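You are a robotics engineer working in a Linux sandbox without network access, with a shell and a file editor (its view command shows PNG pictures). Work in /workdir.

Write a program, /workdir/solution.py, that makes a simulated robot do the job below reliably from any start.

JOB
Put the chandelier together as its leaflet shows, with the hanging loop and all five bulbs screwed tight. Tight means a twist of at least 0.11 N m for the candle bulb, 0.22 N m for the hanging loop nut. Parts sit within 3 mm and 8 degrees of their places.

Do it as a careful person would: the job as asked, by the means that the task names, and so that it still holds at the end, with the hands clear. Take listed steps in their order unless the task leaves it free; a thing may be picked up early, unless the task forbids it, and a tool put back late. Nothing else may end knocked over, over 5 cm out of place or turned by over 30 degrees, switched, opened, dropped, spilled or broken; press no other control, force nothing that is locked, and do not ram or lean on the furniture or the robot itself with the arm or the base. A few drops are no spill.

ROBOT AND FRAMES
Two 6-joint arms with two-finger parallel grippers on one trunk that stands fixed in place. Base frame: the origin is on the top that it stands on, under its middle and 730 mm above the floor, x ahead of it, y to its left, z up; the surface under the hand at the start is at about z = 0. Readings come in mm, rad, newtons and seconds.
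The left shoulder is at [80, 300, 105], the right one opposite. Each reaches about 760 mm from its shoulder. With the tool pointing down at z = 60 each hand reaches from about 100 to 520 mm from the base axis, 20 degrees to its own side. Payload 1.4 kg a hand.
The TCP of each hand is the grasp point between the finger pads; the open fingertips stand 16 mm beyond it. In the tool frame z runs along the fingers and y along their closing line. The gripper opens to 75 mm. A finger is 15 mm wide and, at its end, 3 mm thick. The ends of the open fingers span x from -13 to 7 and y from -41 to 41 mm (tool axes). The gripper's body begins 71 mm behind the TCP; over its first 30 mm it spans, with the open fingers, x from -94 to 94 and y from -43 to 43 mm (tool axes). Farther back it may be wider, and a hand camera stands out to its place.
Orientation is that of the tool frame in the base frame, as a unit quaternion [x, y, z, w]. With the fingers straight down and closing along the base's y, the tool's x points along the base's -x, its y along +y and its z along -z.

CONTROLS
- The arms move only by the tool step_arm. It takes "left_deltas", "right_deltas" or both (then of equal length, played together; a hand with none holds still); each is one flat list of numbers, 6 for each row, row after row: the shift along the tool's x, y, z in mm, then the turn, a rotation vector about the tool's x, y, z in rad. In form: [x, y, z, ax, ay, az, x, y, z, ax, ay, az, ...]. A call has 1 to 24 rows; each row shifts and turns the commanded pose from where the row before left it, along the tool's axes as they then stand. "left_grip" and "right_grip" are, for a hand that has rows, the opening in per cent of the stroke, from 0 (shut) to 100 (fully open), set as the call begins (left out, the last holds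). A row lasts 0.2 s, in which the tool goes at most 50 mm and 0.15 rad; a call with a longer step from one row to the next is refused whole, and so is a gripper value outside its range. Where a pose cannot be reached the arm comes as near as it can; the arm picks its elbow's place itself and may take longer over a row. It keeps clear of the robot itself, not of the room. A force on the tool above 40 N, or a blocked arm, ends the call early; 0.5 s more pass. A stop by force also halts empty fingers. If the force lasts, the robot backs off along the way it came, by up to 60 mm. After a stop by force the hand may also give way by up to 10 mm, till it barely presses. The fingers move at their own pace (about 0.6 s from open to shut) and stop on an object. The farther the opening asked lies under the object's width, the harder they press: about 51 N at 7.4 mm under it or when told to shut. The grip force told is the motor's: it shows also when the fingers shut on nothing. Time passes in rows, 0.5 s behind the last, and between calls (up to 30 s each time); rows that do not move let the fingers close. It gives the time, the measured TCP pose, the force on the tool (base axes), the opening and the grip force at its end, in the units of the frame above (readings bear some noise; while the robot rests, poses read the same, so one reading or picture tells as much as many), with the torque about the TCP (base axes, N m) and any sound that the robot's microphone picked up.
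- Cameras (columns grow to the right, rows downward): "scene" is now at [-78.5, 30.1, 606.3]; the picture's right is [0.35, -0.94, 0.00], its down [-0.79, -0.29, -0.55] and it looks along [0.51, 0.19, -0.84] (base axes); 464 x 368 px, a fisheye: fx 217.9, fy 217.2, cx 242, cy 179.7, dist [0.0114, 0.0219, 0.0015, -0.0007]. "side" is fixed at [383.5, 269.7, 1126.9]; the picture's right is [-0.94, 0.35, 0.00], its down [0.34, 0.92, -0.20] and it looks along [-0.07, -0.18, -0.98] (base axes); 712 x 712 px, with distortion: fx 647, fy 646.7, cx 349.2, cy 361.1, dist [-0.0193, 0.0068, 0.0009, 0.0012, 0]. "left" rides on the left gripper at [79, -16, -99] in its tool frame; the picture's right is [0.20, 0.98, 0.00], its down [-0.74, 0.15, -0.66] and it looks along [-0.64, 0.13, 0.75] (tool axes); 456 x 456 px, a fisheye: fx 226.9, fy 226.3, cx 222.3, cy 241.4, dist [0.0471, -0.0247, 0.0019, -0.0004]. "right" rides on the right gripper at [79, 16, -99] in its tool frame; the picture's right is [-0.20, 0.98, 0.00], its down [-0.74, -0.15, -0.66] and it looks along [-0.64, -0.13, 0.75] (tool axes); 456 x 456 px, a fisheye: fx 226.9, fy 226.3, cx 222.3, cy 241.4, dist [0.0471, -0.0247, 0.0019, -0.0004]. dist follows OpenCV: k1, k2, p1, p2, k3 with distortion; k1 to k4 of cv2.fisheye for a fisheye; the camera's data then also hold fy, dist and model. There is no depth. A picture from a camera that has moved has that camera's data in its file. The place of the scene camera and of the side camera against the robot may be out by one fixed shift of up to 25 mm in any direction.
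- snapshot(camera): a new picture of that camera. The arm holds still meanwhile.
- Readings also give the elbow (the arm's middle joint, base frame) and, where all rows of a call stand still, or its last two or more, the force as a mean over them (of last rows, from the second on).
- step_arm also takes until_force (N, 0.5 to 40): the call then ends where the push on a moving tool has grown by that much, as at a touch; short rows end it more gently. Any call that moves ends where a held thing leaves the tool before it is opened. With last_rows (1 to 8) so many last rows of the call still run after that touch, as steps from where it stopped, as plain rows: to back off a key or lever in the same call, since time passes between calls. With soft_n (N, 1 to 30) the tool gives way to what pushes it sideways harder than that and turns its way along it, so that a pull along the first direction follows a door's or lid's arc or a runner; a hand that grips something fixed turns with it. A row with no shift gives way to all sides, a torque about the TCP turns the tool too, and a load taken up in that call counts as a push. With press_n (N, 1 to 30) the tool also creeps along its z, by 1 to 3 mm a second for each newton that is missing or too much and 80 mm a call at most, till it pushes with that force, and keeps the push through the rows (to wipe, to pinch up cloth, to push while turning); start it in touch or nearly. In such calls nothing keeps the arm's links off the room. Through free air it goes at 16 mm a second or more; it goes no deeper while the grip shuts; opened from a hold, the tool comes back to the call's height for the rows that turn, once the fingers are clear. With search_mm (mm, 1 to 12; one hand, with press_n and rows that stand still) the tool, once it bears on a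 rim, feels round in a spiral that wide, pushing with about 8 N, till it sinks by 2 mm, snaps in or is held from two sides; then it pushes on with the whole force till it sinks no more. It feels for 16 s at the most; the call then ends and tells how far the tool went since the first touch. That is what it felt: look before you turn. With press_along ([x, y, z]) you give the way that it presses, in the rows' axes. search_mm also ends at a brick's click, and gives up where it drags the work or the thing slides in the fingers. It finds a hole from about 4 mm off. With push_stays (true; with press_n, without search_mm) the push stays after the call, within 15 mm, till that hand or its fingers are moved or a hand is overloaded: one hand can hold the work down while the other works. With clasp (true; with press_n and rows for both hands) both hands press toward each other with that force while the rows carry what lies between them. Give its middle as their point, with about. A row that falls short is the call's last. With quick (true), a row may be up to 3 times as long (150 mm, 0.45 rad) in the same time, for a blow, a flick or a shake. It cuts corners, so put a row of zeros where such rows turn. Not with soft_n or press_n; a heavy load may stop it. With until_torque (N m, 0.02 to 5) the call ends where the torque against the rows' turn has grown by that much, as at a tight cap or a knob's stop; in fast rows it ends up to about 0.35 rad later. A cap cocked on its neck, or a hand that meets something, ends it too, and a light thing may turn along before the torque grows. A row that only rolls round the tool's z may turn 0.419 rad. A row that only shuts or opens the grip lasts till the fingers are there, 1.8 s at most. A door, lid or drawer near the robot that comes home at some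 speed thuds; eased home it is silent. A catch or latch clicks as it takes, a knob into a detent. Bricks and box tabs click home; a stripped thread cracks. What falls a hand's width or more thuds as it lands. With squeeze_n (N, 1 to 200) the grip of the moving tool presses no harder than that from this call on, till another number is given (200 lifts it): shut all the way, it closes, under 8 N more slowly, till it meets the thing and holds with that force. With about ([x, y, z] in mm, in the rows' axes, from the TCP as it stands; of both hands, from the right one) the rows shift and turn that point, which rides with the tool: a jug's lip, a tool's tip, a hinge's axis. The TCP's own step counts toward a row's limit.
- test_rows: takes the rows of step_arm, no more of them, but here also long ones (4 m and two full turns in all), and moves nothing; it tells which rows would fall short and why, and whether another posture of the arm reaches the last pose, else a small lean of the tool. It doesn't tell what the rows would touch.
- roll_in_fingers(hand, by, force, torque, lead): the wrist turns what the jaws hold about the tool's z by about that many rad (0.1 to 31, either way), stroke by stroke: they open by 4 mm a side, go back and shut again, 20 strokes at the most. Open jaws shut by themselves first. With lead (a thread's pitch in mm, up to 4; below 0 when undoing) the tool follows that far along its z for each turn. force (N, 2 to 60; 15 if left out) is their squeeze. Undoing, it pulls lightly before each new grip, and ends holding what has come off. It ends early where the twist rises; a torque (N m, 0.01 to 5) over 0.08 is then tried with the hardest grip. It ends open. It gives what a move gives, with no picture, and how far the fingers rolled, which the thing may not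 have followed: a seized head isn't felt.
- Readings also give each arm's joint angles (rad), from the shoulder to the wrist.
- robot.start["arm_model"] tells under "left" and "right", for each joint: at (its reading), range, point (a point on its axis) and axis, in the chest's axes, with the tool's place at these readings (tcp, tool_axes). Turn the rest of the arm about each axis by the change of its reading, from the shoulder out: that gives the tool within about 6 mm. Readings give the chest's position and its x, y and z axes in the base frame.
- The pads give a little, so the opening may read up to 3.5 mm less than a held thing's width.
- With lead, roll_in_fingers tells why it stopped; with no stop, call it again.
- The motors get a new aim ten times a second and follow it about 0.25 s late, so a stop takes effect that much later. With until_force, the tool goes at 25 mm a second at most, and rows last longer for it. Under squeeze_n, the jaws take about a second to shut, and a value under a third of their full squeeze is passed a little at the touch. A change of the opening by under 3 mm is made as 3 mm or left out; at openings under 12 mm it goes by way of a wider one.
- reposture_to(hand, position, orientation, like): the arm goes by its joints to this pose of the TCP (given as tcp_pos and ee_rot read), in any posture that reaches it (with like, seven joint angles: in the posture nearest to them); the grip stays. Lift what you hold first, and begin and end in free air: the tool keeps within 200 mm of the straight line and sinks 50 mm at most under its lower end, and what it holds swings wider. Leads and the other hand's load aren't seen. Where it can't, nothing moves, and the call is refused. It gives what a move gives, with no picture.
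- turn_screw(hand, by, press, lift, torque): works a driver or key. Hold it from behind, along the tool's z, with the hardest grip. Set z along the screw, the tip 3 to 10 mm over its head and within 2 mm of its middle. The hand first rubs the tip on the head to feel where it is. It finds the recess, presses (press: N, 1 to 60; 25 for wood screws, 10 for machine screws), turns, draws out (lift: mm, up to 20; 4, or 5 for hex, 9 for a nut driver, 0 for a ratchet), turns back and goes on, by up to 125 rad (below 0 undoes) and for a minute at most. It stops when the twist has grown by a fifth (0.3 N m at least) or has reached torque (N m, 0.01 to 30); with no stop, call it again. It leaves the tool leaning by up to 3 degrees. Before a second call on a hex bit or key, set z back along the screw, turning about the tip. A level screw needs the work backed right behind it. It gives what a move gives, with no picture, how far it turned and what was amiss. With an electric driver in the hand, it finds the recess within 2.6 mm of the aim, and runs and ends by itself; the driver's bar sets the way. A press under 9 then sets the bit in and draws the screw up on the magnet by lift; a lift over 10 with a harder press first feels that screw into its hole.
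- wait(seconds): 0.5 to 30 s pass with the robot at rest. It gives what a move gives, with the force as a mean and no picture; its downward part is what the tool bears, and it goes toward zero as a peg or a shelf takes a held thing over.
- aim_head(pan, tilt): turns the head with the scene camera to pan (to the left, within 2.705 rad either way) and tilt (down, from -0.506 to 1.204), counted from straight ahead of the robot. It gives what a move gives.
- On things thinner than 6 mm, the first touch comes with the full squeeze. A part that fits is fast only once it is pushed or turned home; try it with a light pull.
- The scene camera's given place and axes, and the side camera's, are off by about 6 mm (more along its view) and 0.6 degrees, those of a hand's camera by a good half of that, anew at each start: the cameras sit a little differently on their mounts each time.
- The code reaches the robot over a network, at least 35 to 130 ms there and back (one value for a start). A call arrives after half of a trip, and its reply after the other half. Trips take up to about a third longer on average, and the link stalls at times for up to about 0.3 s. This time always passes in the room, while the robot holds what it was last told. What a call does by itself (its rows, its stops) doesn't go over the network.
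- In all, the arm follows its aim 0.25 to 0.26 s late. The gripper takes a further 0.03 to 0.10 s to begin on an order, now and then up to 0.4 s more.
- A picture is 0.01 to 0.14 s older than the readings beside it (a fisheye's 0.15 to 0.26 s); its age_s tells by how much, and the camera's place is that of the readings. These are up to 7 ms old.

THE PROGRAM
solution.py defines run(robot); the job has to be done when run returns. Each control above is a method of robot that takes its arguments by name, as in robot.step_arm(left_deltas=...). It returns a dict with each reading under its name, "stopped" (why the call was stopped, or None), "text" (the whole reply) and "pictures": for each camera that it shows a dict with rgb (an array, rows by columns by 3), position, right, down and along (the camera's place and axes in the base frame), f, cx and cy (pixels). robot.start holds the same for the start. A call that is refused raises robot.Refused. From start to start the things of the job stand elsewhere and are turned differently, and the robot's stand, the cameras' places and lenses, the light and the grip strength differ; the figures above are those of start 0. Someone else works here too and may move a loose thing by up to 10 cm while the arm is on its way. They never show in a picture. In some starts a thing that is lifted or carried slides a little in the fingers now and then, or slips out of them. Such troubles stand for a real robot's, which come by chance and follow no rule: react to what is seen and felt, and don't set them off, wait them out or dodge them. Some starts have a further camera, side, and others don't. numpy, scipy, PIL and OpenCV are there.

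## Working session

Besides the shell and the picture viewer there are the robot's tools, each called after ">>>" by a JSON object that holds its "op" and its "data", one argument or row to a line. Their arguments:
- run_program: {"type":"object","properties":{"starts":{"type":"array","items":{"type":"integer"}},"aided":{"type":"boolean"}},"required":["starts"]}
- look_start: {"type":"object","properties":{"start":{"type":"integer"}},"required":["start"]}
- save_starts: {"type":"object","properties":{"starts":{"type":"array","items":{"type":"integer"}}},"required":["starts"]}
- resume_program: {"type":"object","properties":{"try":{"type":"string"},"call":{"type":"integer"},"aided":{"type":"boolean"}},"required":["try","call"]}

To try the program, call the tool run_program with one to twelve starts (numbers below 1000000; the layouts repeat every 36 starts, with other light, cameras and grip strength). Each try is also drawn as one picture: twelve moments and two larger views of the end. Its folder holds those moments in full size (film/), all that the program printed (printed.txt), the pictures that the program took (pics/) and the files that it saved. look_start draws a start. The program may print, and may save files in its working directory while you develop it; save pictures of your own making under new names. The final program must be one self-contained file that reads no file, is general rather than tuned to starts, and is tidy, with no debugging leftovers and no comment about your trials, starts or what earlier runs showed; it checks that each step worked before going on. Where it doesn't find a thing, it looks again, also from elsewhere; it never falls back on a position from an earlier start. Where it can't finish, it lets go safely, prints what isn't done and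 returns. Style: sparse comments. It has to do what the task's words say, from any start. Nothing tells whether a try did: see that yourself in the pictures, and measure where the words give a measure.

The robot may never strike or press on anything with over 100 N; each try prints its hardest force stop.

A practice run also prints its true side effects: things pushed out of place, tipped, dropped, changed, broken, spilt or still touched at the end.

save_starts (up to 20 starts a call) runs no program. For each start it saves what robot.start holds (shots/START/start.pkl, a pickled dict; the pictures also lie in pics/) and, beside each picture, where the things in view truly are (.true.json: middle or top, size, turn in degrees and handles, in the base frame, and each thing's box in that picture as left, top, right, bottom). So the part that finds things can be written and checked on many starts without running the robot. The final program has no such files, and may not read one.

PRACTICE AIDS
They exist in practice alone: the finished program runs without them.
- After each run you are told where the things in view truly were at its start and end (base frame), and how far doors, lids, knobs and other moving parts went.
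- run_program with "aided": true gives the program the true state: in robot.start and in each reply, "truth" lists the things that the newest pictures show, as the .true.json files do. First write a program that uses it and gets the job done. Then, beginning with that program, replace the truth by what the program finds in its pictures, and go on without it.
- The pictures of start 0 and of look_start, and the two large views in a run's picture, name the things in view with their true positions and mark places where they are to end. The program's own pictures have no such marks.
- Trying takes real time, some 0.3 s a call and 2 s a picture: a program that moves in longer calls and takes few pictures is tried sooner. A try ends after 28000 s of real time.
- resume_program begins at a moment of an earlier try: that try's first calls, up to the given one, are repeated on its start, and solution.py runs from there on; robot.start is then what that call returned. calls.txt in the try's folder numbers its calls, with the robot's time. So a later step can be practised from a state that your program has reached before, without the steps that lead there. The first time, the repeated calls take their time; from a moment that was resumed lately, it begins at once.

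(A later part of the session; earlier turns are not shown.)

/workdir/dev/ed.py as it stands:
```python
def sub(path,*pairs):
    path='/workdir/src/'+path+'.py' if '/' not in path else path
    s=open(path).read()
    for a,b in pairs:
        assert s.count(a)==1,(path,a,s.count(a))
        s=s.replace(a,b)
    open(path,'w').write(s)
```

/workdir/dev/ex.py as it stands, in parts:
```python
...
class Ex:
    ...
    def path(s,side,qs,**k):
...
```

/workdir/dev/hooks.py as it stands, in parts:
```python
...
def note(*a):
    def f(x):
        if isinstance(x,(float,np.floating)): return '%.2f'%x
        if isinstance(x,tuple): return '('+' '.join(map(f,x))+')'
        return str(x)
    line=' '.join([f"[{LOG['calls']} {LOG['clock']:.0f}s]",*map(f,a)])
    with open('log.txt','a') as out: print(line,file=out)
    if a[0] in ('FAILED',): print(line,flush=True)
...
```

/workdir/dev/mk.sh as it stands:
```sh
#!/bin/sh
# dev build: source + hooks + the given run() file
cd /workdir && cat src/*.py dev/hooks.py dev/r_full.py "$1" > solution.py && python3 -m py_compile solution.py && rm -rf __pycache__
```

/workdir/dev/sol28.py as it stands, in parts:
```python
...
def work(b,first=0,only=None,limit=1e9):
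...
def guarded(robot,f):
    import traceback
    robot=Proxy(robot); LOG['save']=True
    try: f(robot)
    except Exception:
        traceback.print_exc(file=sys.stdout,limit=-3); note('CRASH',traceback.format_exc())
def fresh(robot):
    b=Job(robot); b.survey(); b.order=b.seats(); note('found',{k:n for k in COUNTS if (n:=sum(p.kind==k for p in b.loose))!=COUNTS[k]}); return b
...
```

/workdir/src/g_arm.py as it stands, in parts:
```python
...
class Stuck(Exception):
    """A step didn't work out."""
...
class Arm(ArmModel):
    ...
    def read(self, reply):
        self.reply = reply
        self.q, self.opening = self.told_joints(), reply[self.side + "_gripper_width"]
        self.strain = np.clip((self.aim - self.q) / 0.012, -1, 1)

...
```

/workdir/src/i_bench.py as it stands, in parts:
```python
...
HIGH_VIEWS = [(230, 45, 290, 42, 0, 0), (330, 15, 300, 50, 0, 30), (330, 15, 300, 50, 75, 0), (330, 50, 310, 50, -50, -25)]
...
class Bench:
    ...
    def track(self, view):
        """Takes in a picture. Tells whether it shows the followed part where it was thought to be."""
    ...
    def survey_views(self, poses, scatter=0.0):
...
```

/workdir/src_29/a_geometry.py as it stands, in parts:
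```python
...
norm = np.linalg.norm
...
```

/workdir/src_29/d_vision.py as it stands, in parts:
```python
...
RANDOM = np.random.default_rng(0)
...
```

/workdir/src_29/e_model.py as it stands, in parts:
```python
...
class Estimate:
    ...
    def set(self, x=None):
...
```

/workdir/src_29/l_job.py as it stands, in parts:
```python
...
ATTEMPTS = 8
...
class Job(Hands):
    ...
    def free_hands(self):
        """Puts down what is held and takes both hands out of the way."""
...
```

```bash
cd /workdir && cat dev/rep.py | head -40; cat src/d_vision.py; sed -n 120,271p src/f_search.py
```

```text
from sol import *
import truth as TR
from data import frame_truth
NAMES={'brass drip cup':'cup','candle sleeve':'sleeve','brass column foot':'foot','wooden column vase':'vase','green column ball':'ball','brass column neck':'neck','candle bulb':'bulb'}
def report(start,parts,tol=6):
    for t in TR.things(start%36):
        k=NAMES.get(t['name'])
        if k is None: continue
        c=[p for p in parts if p.kind==k]
        if not c: print('   MISSING',k); continue
        p=min(c,key=lambda p:norm(p.centre-t['centre'])); e=p.centre-t['centre']; tl=np.degrees(np.arccos(p.axis[2]))
        if norm(e)>tol or min(abs(tl-t['tilt']),abs(180-tl-t['tilt']) if k in('ball','sleeve') else 99)>4: print('   off',k,e.round(1),t['centre'],round(tl),t['tilt'])
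    print('  counts',{k:n for k in COUNTS if (n:=sum(p.kind==k for p in parts))!=COUNTS[k]})
def last_ck(run,start):
    d=rundir(run,start); return undump(max(glob.glob(d+'/ck_*.pkl'),key=lambda f:int(f.split('_')[-1][:-4])))
if __name__=='__main__':
    for d in sorted(glob.glob(f'/workdir/runs/{int(sys.argv[1]):03d}_*')):
        s=int(d.split('start')[-1]); b=last_ck(sys.argv[1],s); print(s,b.est.x[72:75],frame_truth(s)); report(s,b.loose)
        print('  ',' '.join('%d:%s%.2f/%.2f'%(r['n'],r['view'].side[0],r['sup']['frame'][0],r['sup']['board'][0]) for r in records(sys.argv[1],s)))
        for c in SIDES: print('  ',c,(b.arms[c].errors[ZERO]*1000).round(),(b.arms[c].band*1000).round())
# ---------------------------------------------------------------- pictures and edges

LENS_RADIUS = 256
LINEAR = ((np.arange(256) / 255) ** 2.2).astype(np.float32)
RANDOM = np.random.default_rng(0)

# Per finish: mean and spread of warmth, tint and lightness, relative to the wood of the work top.
COLOURS = np.float32([
    [-0.6, -0.11, -2.6, 0.45, 0.09, 0.6], [-1.2, -0.04, -2.6, 0.3, 0.06, 0.55], [-0.85, -0.01, -0.5, 0.25, 0.04, 0.7],
    [0.85, 0.23, -1.1, 0.38, 0.1, 0.8], [-0.54, 0.05, 0.1, 0.16, 0.03, 1.0], [-0.88, 0.02, 1.1, 0.1, 0.025, 0.6],
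    [0.4, -0.15, -1.3, 0.22, 0.045, 0.6], [-0.8, 0.42, -0.1, 0.15, 0.07, 0.75], [-0.19, 0.03, 0.5, 0.14, 0.03, 0.75],
    [0, 0, -0.1, 0.135, 0.03, 0.7], [-1.33, 0, -1.7, 0.2, 0.04, 0.6], [-0.95, 0.01, 1.2, 0.22, 0.04, 0.6],
    [-0.3, 0, -2.8, 0.5, 0.15, 0.7], [0.2, 0.18, 1.4, 0.5, 0.08, 0.6]])
COMMON = np.float32([1, 1, 0.3, 1, 1, 1, 1, 1, 1, 8, 1, 0.01])
USUAL_WOOD = np.float32([1.0, 0.01, -2.0])


def hues(linear):
    return np.log(linear + np.float32(0.003)) @ np.float32([[1, -0.6, 0], [0.12, 1, 1], [-1, -0.4, 0]])


def misfit_of(colour, finish, shade=1.0):
    """Squared distance of colours from a finish, in units of its spread; being too dark counts by shade."""
    gap = (colour - COLOURS[finish, ..., :3]) / COLOURS[finish, ..., 3:]
    return gap[..., 0] ** 2 + gap[..., 1] ** 2 + np.maximum(gap[..., 2], -shade * gap[..., 2]) ** 2


class View:
    """A fisheye picture and the pose of its camera (x right, y down, z ahead)."""

    def __init__(self, picture, pose=None):
        self.rgb = np.ascontiguousarray(picture["rgb"])
        self.focal = np.array([picture["f"], picture.get("fy", picture["f"])])
        self.middle = np.array([picture["cx"], picture["cy"]])
        self.bend = np.r_[1, picture.get("dist", [0] * 4)[:4]][::-1]
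        u, _, v = np.linalg.svd(np.stack([picture[k] for k in ("right", "down", "along")], 1))
        self.told = shift(picture["position"])
        self.told[:3, :3] = u @ v
        self.pose = self.told if pose is None else pose
        self.blockers, self.wood, self.share = [], USUAL_WOOD, 0.0

    @property
    def eye(self):
        return self.pose[:3, 3]

    def project(self, points):
        p = (points - self.eye) @ self.pose[:3, :3]
        r = np.hypot(p[..., 0], p[..., 1]) + 1e-9
        theta = np.minimum(np.arctan2(r, p[..., 2]), 1.6)
        return self.middle + self.focal * p[..., :2] * (theta * np.polyval(self.bend, theta ** 2) / r)[..., None]

    def rays(self, pixels):
        p = (np.asarray(pixels, float) - self.middle) / self.focal
        r = norm(p, axis=-1)
        theta = r
        for _ in range(8):
            theta = r / np.polyval(self.bend, theta ** 2)
        local = np.concatenate([unit(p) * np.sin(theta)[..., None], np.cos(theta)[..., None]], -1)
        return local @ self.pose[:3, :3].T

    def shows(self, pixels, margin=4):
        size = np.array(self.rgb.shape[1::-1])
        return ((pixels > margin) & (pixels < size - 1 - margin)).all(-1) & (
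            norm(pixels - self.middle, axis=-1) < LENS_RADIUS - margin)

    def sees(self, points, others=()):
        seen = self.shows(self.project(points))
        for other in (*self.blockers, *others):
            if seen.any():
                seen[seen] = ~other.hides(points[seen], self.eye, -0.5)
        return seen

    def sample(self, pixels):
        """Linear light at these pixels."""
        flat = pixels.reshape(len(pixels), -1, 2).astype(np.float32)
        out = cv2.remap(cv2.LUT(self.rgb, LINEAR), flat, None, cv2.INTER_LINEAR, borderMode=cv2.BORDER_REPLICATE)
        return out.reshape(pixels.shape[:-1] + (3,))

    def wood_colour(self):
        """The colour of the work top, if enough of it shows."""
        spots = np.mgrid[200:520:18, -300:380:18, 6:7].reshape(3, -1).T.astype(float)
        spots = spots[self.sees(spots) & (norm(spots - self.eye, axis=1) < 600)]
        if len(spots) < 100:
            return None
        colours = hues(self.sample(self.project(spots)))
        return np.median(colours[colours[:, 0] >= np.percentile(colours[:, 0], 20)], 0)

    @cached_property
    def chances(self):
        """For each finish, how likely each pixel is to show it (0 to 255)."""
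        light = cv2.GaussianBlur(cv2.LUT(self.rgb, LINEAR), (0, 0), 0.8)
        colour = hues(light) - self.wood
        odds = np.array([COMMON[f] / COLOURS[f, 3:].prod() * (1 + misfit_of(colour, f) / 10) ** -6.5
                         for f in range(SHADE)])
        chances = odds / (odds.sum(0) + 0.1)
        white = (light.max(-1) > 0.9) * chances[[CREAM, GLASS, PAPER]].sum(0)
        chances[[CREAM, GLASS]] = np.maximum(chances[[CREAM, GLASS]], 0.8 * white)
        return (255 * chances).astype(np.uint8)

    def chance(self, finishes):
        return self.chances[list(finishes)].sum(0, dtype=np.float32) / 255


def outline_in(view, thing, others=(), spacing=3.0):
    """The visible edges of thing in view, in world axes."""
    eye = view.eye
    step = max(spacing * norm(thing.centre - eye) / view.focal[0], 0.8)
    p, n, crease, finish = thing.shape.outline(apply(inverse(thing.pose), eye), step)
    p, n = apply(thing.pose, p), n @ thing.pose[:3, :3].T
    keep = np.flatnonzero(view.sees(p, [o for o in others if o is not thing]))
    keep = keep[~thing.hides(p[keep], eye)]
    return p[keep], n[keep], crease[keep], finish[keep]


class Edges:
    """Edge strength across a thing's predicted outline, at offsets of up to reach pixels."""

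    def __init__(self, view, thing, reach, others=(), spacing=3.0):
        self.view, self.thing = view, thing
        self.points, self.normals, self.crease, self.finish = outline_in(view, thing, others, spacing)
        self.scale = norm(self.points - view.eye, axis=1) / view.focal[0]
        reach = np.ceil(reach * 2) / 2
        self.offsets = np.arange(-reach, reach + 0.1, 0.5)
        self.count = len(self.points)
        if not self.count:
            self.strength = self.places = np.zeros((0, len(self.offsets)))
            return
        base = view.project(self.points)
        across = view.project(self.points + self.normals * self.scale[:, None]) - base
        lengthwise = unit(across[:, ::-1] * [1, -1])
        steps = np.arange(-reach - 2.5, reach + 2.6, 0.5)
        pixels = base[:, None] + steps[:, None] * across[:, None]
        light = view.sample(pixels[:, :, None] + np.array([-1, 0, 1])[:, None] * lengthwise[:, None, None]).mean(2)
        size = norm(light[:, 6:-2] - light[:, 2:-6], axis=-1)
        before, at, after = size[:, :-2], size[:, 1:-1], size[:, 2:]
        peak = (at >= before) & (at > after)
        self.places = self.offsets + np.clip(0.25 * (before - after) / (before - 2 * at + after - 1e-9), -0.3, 0.3)
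        contrast = at / (0.004 + 0.22 * np.maximum(light[:, 3:-7], light[:, 7:-3]).mean(-1))
        colour = hues(light) - view.wood
        misfit = misfit_of(colour, self.finish[:, None], 0.4)
        shaded = np.isin(self.finish, (BRASS, WALNUT, GREEN, STEEL, GLASS, CREAM))
        misfit[shaded] = np.minimum(misfit[shaded], 3 + misfit_of(colour[shaded], SHADE, 0.4))
        shiny = self.finish == BRASS
        misfit[shiny] = np.minimum(misfit[shiny], 2 + misfit_of(colour[shiny], GLARE))
        inner, outer = misfit[:, 1:-9], misfit[:, 9:-1]
        likely = 1 / (1 + (inner / 12) ** 2) / (1 + np.clip(inner - outer, 0, 20) / 3)
        likely[self.crease] = 0.4
        self.strength = peak * contrast ** 2 / (1 + contrast ** 2) * likely * view.shows(pixels[:, 5:-5], 2)

    def rates(self, pivot):
        """Pixels of offset for a shift of the thing and a turn of it about pivot."""
        return np.c_[self.normals, np.cross(self.points - pivot, self.normals)] / self.scale[:, None]

    def score(self, moved, blur):
        """Summed strength for each row of predicted offsets."""
        table = np.pad(self.strength, ((0, 0), (1, 1))).astype(np.float32)
        sharp = table.copy()
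        for k in range(1, min(int(5 * blur), len(self.offsets))):
            fade = np.float32(np.exp(-0.5 * (k / 2 / blur) ** 2))
            np.maximum(table[:, k:], fade * sharp[:, :-k], out=table[:, k:])
            np.maximum(table[:, :-k], fade * sharp[:, k:], out=table[:, :-k])
        table[:, [0, -1]] = 0
        k = np.clip((moved - self.offsets[0]) * 2 + 1.5, 0, table.shape[1] - 1).astype(int)
        return table[np.arange(self.count), k].sum(-1)

    def match(self, moved, width):
        """For predicted offsets, the misfit of the likeliest edge and its weight."""
        misfit = self.places - moved[:, None]
        weight = self.strength / (1 + (misfit / width) ** 2) ** 2
        pick = np.arange(self.count), weight.argmax(1)
        return misfit[pick], weight[pick]


class Fit:
    """Fits unknowns with prior covariance cov to edges, from coarse to fine.

    terms_at(x, reach, spacing) gives pairs of Edges and their pixel rates per unknown.
    """

    def __init__(self, terms_at, cov, reach, trust=1.0):
        self.prior, self.trust = np.linalg.inv(cov), trust
        self.x, self.info = np.zeros(len(cov)), self.prior
        while True:
            self.terms = [t for t in terms_at(self.x, reach, 3.0 if reach < 5 else 4.5) if t[0].count]
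            starts = self.guesses(cov, reach) if reach > 3.5 and self.terms else [np.zeros(len(cov))]
            widths = np.geomspace(np.clip(reach / 3, 1.2, 2.5), 1.0, 6)
            _, step, self.info = max((self.descend(s, widths) for s in starts), key=lambda r: r[0])
            self.x = self.x + step
            if reach <= 2.5:
                break
            reach = 2.5 if reach < 8 else 4.0
            cov = np.linalg.inv(self.prior + (self.info - self.prior) / 500)
        self.weights = [edges.match(rates @ step, 1.0)[1] for edges, rates in self.terms]

    def guesses(self, cov, reach):
        steps = RANDOM.standard_normal((int(12 * reach ** 2), len(cov))) @ np.linalg.cholesky(cov).T
        steps[0] = 0
        score = sum(edges.score(steps @ rates.T, max(reach / 5, 1)) for edges, rates in self.terms)
        return [steps[0], *steps[np.argsort(-score)[:4]]]

    def descend(self, step, widths):
        for width in widths:
            info, pull, total = self.prior.copy(), -self.prior @ self.x, 0
            for edges, rates in self.terms:
                moved = rates @ step
                misfit, weight = edges.match(moved, width)
                weighted = rates.T * weight * self.trust
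                info += weighted @ rates
                pull += weighted @ (misfit + moved)
                total += weight.sum()
            step = np.linalg.solve(info, pull)
        return total - 0.5 * (self.x + step) @ self.prior @ (self.x + step), step, info

    def support(self, shape=None, view=None):
        """The share of the visible outline that lies on edges, and its number of points."""
        found = [w[~e.crease] for (e, _), w in zip(self.terms, self.weights)
                 if shape in (None, e.thing.shape) and view in (None, e.view)]
        found = np.concatenate(found + [[]])
        return found.sum() / max(len(found), 1), len(found)


    across = np.eye(3) - (0 if kind == "loop" else 0.97) * np.outer(pose[:3, 2], pose[:3, 2])
    cov = np.diag(np.r_[np.ones(3) * mm, np.ones(3) * rad]) ** 2
    cov[3:, 3:] = across @ cov[3:, 3:] @ across
    return cov


def moved(thing, pose, x):
    """The pose after a shift and a turn about the thing's centre."""
    middle = shift(thing.shape.centre)
    return nudged(pose @ middle, x) @ inverse(middle)


def fit_thing(thing, views, others, cov, reach):
    start = thing.pose

    def terms_at(x, reach, spacing):
        thing.pose = moved(thing, start, x)
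        edges = [Edges(view, thing, reach, others, spacing) for view in views]
        return [(e, e.rates(thing.centre)) for e in edges]

    fit = Fit(terms_at, cov, reach, 0.5)
    thing.pose = moved(thing, start, fit.x)
    return fit


def coloured(thing, views, others=()):
    """The share of a part that shows its own colour."""
    points, shares = apply(thing.pose, SKINS[thing.kind][::2]), []
    for view in views:
        pixels = view.project(points[view.sees(points, [o for o in others if o is not thing])]).round().astype(int)
        shares += list(view.chances[FINISHES[thing.kind][0], pixels[:, 1], pixels[:, 0]] / 255)
    return np.mean(shares) if shares else 0.0


def nearest_views(views, point, others, count):
    probes = point + np.r_[np.eye(3), -np.eye(3)] * 12
    share = np.array([v.sees(probes, others).mean() / norm(v.eye - point) for v in views])
    return [views[i] for i in np.argsort(-share)[:count] if share[i] > 0]


def is_apart(part, things):
    return all(norm(t.centre - part.centre) > 20 and t.distance(part.centre) > 4 for t in things)


def find_parts(views, board, wanted, known, tumbled, least):
    """Finds up to the wanted number of each kind, beside the known things. Also gives the guesses that fell short."""
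    plan = Plan(views, LEVELS, known)
    allowed = cv2.blur(plan.slices([PLY, PINE])[0], (25, 25)) > 0.25
    jig = [Thing(shape, board.pose @ T) for shape, T, _ in BOARD.members]
    parts, doubtful, guesses = [], [], []
    for kind in wanted:
        alike = sum(count for other, count in COUNTS.items() if FINISHES[other] == FINISHES[kind])
        spots = candidates(plan, board, kind, allowed, alike + 4, tumbled)
        guesses += [(spot[0][0], kind, [T for vote, T in spot if vote > 0.5 * spot[0][0]]) for spot in spots]

    def is_wanted(part):
        return sum(t.kind == part.kind for t in parts) < wanted[part.kind] and is_apart(part, known + parts)

    for x, y in PEGS[3][1]:
        cup = Thing(SHAPES["cup"], board.pose @ shift(x, y, 8), "cup")
        if is_wanted(cup) and coloured(cup, nearest_views(views, cup.centre, known, 4), known) > 0.42:
            parts.append(cup)
    for vote, kind, poses in sorted(guesses, key=lambda g: -g[0]):
        part, others = Thing(SHAPES[kind], poses[0], kind), known + parts + jig
        if not is_wanted(part) or not (near := nearest_views(views, part.centre, others, 4)):
            continue
        sight = unit((part.centre - np.mean([view.eye for view in near], 0)) * [1, 1, 0])
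        score, part = best_fit(kind, poses, near, others)
        if score < SURE:
            score, part = best_fit(kind, [part.pose] + [shift(d * sight) @ T for d in (-24, -12, 12) for T in poses], near, others)
        note("guess", kind, vote, score, part.centre)
        if score > least and is_wanted(part):
            parts.append(part)
        elif score + vote / 2 > 0.22:
            doubtful.append((score + vote / 2, part))
    return parts, [part for _, part in sorted(doubtful, key=lambda d: -d[0]) if is_wanted(part)]


def find_leaflet(views, others):
    front = box((0, -210, 0), (24, 210, 12), PAPER)
    plan = Plan(views, np.array([8.0]), others)
    x, y, yaw = plan.best_place(front, [GLASS, CREAM], 0, np.linspace(-0.6, 0.6, 25), plan_points(0)[..., 0] > 450)
    leaflet = Thing(LEAFLET, shift(x, y, 0) @ turn(2, yaw), "leaflet")
    cov = np.diag([12, 20, 0.1, 1e-3, 1e-3, 0.04]) ** 2
    fit_thing(leaflet, nearest_views(views, leaflet.centre, others, 3), others, cov, 12)
    return leaflet


def best_fit(kind, poses, views, others):
    """The best score of a part that is fitted from each of these poses, and that part."""
    results, middle = [], shift(SHAPES[kind].centre)
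    if kind in ("bulb", "vase"):
        poses = poses + [nudged(T @ middle, np.r_[0, 0, 0, 0, 0, np.pi]) @ inverse(middle) for T in poses if T[2, 2] < 0.5]
    for pose in poses:
        part = Thing(SHAPES[kind], pose, kind)
        wide = np.clip(1500 / min((norm(v.eye - part.centre) for v in views), default=500), 7, 12)
        for mm, rad, reach in ((4, 0.3 if FINISHES[kind] == [BRASS] else 0.2, wide), (1.5, 0.12, 2.5)):
            fit = fit_thing(part, views, others, freedom(kind, part.pose, mm, rad), reach)
        results.append((fit.support()[0] * np.sqrt(coloured(part, views, others)), part))
    return max(results, key=lambda r: r[0] * bore_bonus(r[1], views, others))


def score_at(part, views, others):
    """The score of a part as it is posed."""
    fit = fit_thing(Thing(part.shape, part.pose), views, others, freedom(part.kind, part.pose, 0.05, 1e-3), 2.5)
    return fit.support()[0] * np.sqrt(coloured(part, views, others))


def bore_bonus(part, views, others):
    """From 1 to 2, the darker than its rim the bore of a column part looks."""
    bonus, circle = 1, turn(2, np.arange(12) * np.pi / 6)[:, :3, 0]
    for view in views if part.kind in COLUMN else []:
        end = UP * (part.axis @ (view.eye - part.centre) > 0) * 2 * part.shape.centre[2]
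        points = apply(part.pose, np.r_[2.5 * circle, 7.2 * circle] + end)
        if view.sees(points, others).all() and not part.hides(points, view.eye).any():
            bore, rim = np.log(view.sample(view.project(points)).sum(1) + 0.01).reshape(2, -1)
            bonus += np.clip(np.median(rim) - bore.mean(), 0, 1) / len(views)
    return bonus


def make_out(part, views, others):
    """Like best_fit, from all the ways in which a part may rest on the table or the others, about where it is."""
    near, middle = [t for t in others if t.distance(part.centre) < 80], shift(part.shape.centre)

    def gap(pose):
        points = apply(pose, SKINS[part.kind])
        return min([points[:, 2].min(), *(t.distance(points).min() for t in near)])

    def tried(pose):
        for _ in range(3):
            pose = shift(0, 0, -np.clip(gap(pose), -5, 5)) @ pose
        score, found = best_fit(part.kind, [pose], views, others)
        score *= bore_bonus(found, views, others)
        misfit = gap(found.pose)
        return score / (1 + (max(abs(misfit) - 2, 0) / (4 if misfit < 0 else 10)) ** 2), found

    results = [tried(pose) for pose in [part.pose] + all_attitudes(part)]
    for scatter in (1, 2, 1, 2, 1):
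        results.sort(key=lambda r: -r[0])
        poses = [found.pose @ middle @ flip @ inverse(middle) for _, found in results[:3] for flip in (EYE, FLIP) * 2]
        results += [tried(moved(part, pose, scatter * RANDOM.normal(0, [2] * 3 + [0.1] * 3))) for pose in poses]
    return max(results, key=lambda r: r[0])


def slides(part, tool):
    """Poses to which a held part may have slid and swung between the pads."""
    local = inverse(tool) @ part.pose
    pads = shift(local[:3, 3] + local[:3, 2] * ((8 * UP - local[:3, 3]) @ local[:3, 2]))
    moves = shift(RANDOM.normal(0, (4, 0, 4), (25, 3))) @ turn(1, np.linspace(-0.9, 0.9, 25))
    if part.kind == "loop":
        moves = np.array([*moves, *map(twist, RANDOM.normal(0, (2, 0, 2, 0.3, 0.2, 0.3), (25, 6)))])
    return [part.pose, *(tool @ pads @ moves @ inverse(pads) @ local)]
```

```bash
cd /workdir && python3 - <<'EOF'
import glob,re,numpy as np
for d in sorted(glob.glob('/workdir/runs/0[12]*')):
    try: L=open(d+'/log.txt').read().split('\n')
    except: continue
    pk=''
    for l in L:
        if 'PICK' in l: pk=l
        if 'take 14' in l:
            e=np.array([float(x) for x in l.split('14 [')[1].strip(']').split()])
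            if np.linalg.norm(e[:2])>9: print(d[-11:],re.sub(' +',' ',l),pk.split()[3])
        if "isn't where" in l: print(d[-11:],l[:80])
EOF
ls runs | wc -l; grep -il "someone\|moved by" runs/*/printed.txt | head; ls runs/028_start50 | grep -v ck_
```

```text
021_start18 [150 229s] TROUBLE the ball isn't where it was
022_start29 [497 608s] TROUBLE the bulb isn't where it was
022_start30 [158 302s] TROUBLE the vase isn't where it was
022_start31 [110 225s] TROUBLE the foot isn't where it was
022_start31 [172 352s] TROUBLE the foot isn't where it was
022_start31 [230 473s] TROUBLE the foot isn't where it was
026_start38 [521 1185s] TROUBLE the loop isn't where it was
028_start50 [1301 2417s] take 14 [18.89 -2.7 -0.04 -0.01 -0.05 -0.37] bulb
028_start54 [1578 2844s] take 14 [-5.8 -8.28 0.32 0.02 -0. 0.16] bulb
88
calls.txt
film
film.png
log.txt
moves.txt
pics
printed.txt
solution.py
texts.txt
views000.pkl
views001.pkl
views002.pkl
views003.pkl
views004.pkl
views005.pkl
views006.pkl
views007.pkl
views008.pkl
views009.pkl
```

```bash
cd /workdir && python3 - <<'EOF'
import glob,re,numpy as np
for d in sorted(glob.glob('/workdir/runs/02[4-8]*')):
    L=open(d+'/log.txt').read().split('\n'); pk=''; phase=''
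    for l,nx in zip(L,L[1:]):
        if 'PICK' in l: pk=l.split()[3]; phase='pick'
        if ' width ' in l: phase='after'
        m=re.search(r'retry part \((\S+) (\d+)\) \((\S+) (\d+)\)',l)
        if m:
            a,n,b,k=map(float,m.groups())
            if b>max(a+0.13,0.36) and k>0.6*n and phase=='pick': print(d[-11:],pk,l,'|',re.sub(' +',' ',nx)[12:90])
EOF
```

```text
028_start49 neck [198 426s] retry part (0.17 79) (0.54 78) | rasp error [ 1.35 -0.86 0.63 -0.01 -0.01 -0. ]
028_start49 cup [544 1128s] retry part (0.23 154) (0.50 154) | grasp error [ 2.15 -2.11 -3.44 0. 0.01 -0. ]
028_start49 cup [546 1130s] retry part (0.17 133) (0.57 146) | grasp error [-0.58 0.23 3.74 0.01 -0.01 0.02]
028_start49 cup [753 1578s] retry part (0.16 88) (0.40 105) | grasp error [ 2.16 2.12 2.84 -0.12 0.06 -0. ]
028_start49 bulb [1461 2741s] retry part (0.23 121) (0.60 128) |  grasp error [-10.67 3.48 -10.98 0.02 0.04 0. ]
028_start49 bulb [1646 3126s] retry part (0.15 128) (0.68 127) |  grasp error [-2.04 -1.38 -7.29 0.01 0.01 0. ]
028_start50 neck [232 484s] retry part (0.15 38) (0.55 37) | rasp error [-0.91 1.96 -1.25 0. 0. -0. ]
028_start50 bulb [1301 2417s] retry part (0.16 103) (0.78 99) |  take 14 [18.89 -2.7 -0.04 -0.01 -0.05 -0.37]
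028_start50 bulb [1309 2425s] retry part (0.29 108) (0.73 106) |  grasp error [-15.54 -11.2 -27.05 -0.02 0.08 -0.02]
028_start50 bulb [1311 2426s] retry part (0.15 110) (0.73 108) |  grasp error [-10.47 -12.18 -23.97 -0.08 0.11 0. ]
028_start51 foot [77 206s] retry part (0.13 73) (0.48 75) | asp error [-0.45 7.88 1.3 0.02 -0.03 -0.04]
028_start51 neck [229 525s] retry part (0.22 47) (0.51 35) | ake 0 [-2.64 1.39 -1.48 0.04 0.08 0.02]
028_start51 neck [231 527s] retry part (0.18 36) (0.50 35) | rasp error [-1.29 -0.83 -1.14 0. 0.01 0. ]
028_start51 bulb [1306 2471s] retry part (0.19 128) (0.75 120) |  take 0 [ 0.65 -4.09 8.32 0.12 -0.14 0.03]
028_start53 bulb [1794 3132s] retry part (0.10 120) (0.60 119) |  take 0 [ 1.49 0.96 -0.36 -0.01 -0.01 -0. ]
028_start54 bulb [1716 3132s] retry part (0.08 109) (0.70 124) |  take 0 [-8.51 2. -0.75 0.01 0.01 -0.04]
028_start55 neck [289 582s] retry part (0.14 68) (0.47 54) | rasp error [ 1. -2.96 -0.43 0.06 0.1 -0. ]
028_start55 bulb [1238 2170s] retry part (0.07 100) (0.37 103) |  grasp error [-2.3 8.05 13.63 -0.33 -0.04 -0. ]
```

```bash
cd /workdir && cat > /tmp/e2.py <<'EOF'
import sys; sys.path.insert(0,'/workdir/dev')
from ed import sub
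sub('g_arm',("""            found = surplus * (far & self.unsure)
""","""            self.unsure |= abs(surplus * far).max() > 0.045
            found = surplus * (far & self.unsure)
"""))
sub('i_bench',("if better > max(share + 0.13, 0.36) and","if better > max(share + 0.13, 0.36 if est.holder else 0.43) and"),
("""    def recall(self, views):""","""    def check_frame(self):
        \"\"\"Looks from above whether the frame still stands where it did.\"\"\"
        for view in self.survey_views(HIGH_VIEWS[:1], 1.0):
            self.track(view)

    def recall(self, views):"""))
sub('j_hands',("""                break
            last = size
""","""                break
            last = size
        if size > 12:
            raise Stuck("the fingers don't get to it")
"""))
sub('l_job',("""                    self.free_hands()
                    if part""","""                    self.free_hands()
                    self.check_frame()
                    if part"""))
EOF
python3 /tmp/e2.py; cat > dev/r_d.py <<'EOF'
def probe(b):
    b.free_hands(); est=b.est; x,cov,stand=est.x.copy(),est.cov.copy(),b.stand
    a,r=RANDOM.uniform(0,6.28),RANDOM.uniform(15,100); d=np.r_[r*np.cos(a),r*np.sin(a),RANDOM.uniform(-0.4,0.4)]
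    est.x[72:75]+=d; est.set(); b.check_frame(); e=est.x[72:75]-x[72:75]
    note('PROBE',len(est.mounted),d,e)
    if norm(e*[1,1,100])>3: est.cov=cov; est.set(x)
    b.stand=stand
_fill=Job.fill
def _probed(b,seat):
    if b.at in (3,5,8,12,15,18): probe(b)
    return _fill(b,seat)
Job.fill=_probed
def run(robot):
    global ATTEMPTS; ATTEMPTS=5
    guarded(robot,lambda r: work(fresh(r)))
EOF
sh dev/mk.sh dev/r_d.py; sed -n 78,135p src/g_arm.py; python3 - <<'EOF'
import re
t="left hand out of reach, approached as far as the arm can: row 5 (row 5: joint 4, 5 at its end (1 is at the shoulder); short by 7.0 mm and 0.017 rad)"
print(re.search(r"\(row (\d+):.*? short by ([\d.]+) mm and ([\d.]+) rad",t).groups())
EOF
```

```text
            poses = self.base @ np.array(link_poses(self.side, qs[first:first + 500]))
            groups = [(poses[6], hand)] + [(poses[k], np.array(b, float)) for k, b in LINK_BALLS.items()]
            centres, radii = np.concatenate([placed(*g) for g in groups], 1), np.concatenate([b[:, 3] for _, b in groups])
            own = UPPER_ARM.distance(placed(inverse(poses[1]) @ poses[6], hand[::-3])) - hand[::-3, 3]
            out.append(np.c_[gaps(centres, radii, things), (centres[..., 2] - radii).min(1) + 2, own.min(1) - 15])
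        return np.concatenate(out)

    def clearance(self, qs, things, opening=None, cargo=()):
        return self.rooms(qs, things, opening, cargo).min(1)

    def gap(self, qs, things):
        """The least room to these things alone."""
        return self.rooms(qs, things)[:, :-2].min()

    def play(self, aims, **options):
        """Runs rows through these aims. Tells whether they ran to their end."""
        for first in range(0, len(aims), 24):
            poses = forward(self.side, [self.aim, *aims[first:first + 24]])
            rows = [untwist(T) for T in inverse(poses[:-1]) @ poses[1:]]
            try:
                reply = self.robot.step_arm(**{self.side + "_deltas": np.concatenate(rows).tolist()}, **options)
            except self.robot.Refused as refusal:
                raise Stuck(refusal) from None
            self.aim = np.array(aims[first:first + 24][-1])
            self.read(reply)
            if reply["stopped"]:
                # A stop sets the commanded poses of both arms to the measured ones.
                self.aim, self.other.aim = self.q.copy(), self.other.q.copy()
            elif short := re.search(r"\(row (\d+):.*? short by ([\d.]+) mm and ([\d.]+) rad", reply["text"]):
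                asked, lacking = poses[int(short[1])], [[float(short[2])], [float(short[3])]]
                back = offset(asked, forward(self.side, self.q)).reshape(2, 3)
                back = unit(back) * np.minimum(norm(back, axis=1, keepdims=True), lacking)
                self.aim = solve_joints(self.side, nudged(asked, back.ravel()))[0]
            elif abs(self.aim - self.q).max() < ASTRAY:
                continue
            if abs(self.aim - self.q).max() > ASTRAY:
                self.aim = self.q.copy()
            self.unsure[:] = True
            return False
        return True

    def move(self, postures, speed=40.0, free=True, **options):
        """Goes through true postures at speed mm a row. In free air it learns the dead bands."""
        aims, last, lag, run = [self.aim], self.posture, (self.aim - self.q) * (speed < 25), np.zeros(6)
        for goal in postures:
            way = np.sign(goal - last) * (abs(goal - last) > 1e-6)
            for q, slack in ((last, 0.75), (goal, 1)):
                band = self.band + BAND_PER_LOAD * abs(load(self.side, q))
                lead = np.clip(lag * way, band, band + 0.008) * slack
                aim = np.clip(q - self.deviation(q, way) + way * lead, LOW - 0.025, HIGH + 0.025)
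                aims.append(np.where((aim - aims[-1]) * way > 0, aim, aims[-1]) if slack < 1 else
                            np.where(way, aim, aims[-1]))
            run = np.where(run * way < 0, 0, run) + goal - last
            lag, last = lag * (abs(goal - last) < 0.01), goal
        fine = np.vstack([self.aim, between(aims, 0.01)])
        poses = forward(self.side, fine)
        shifts = norm(np.diff(poses[:, :3, 3], axis=0), axis=1)
        turns = norm(np.diff(poses[:, :3, :3], axis=0), axis=(1, 2)) / np.sqrt(2)
('5', '7.0', '0.017')
```

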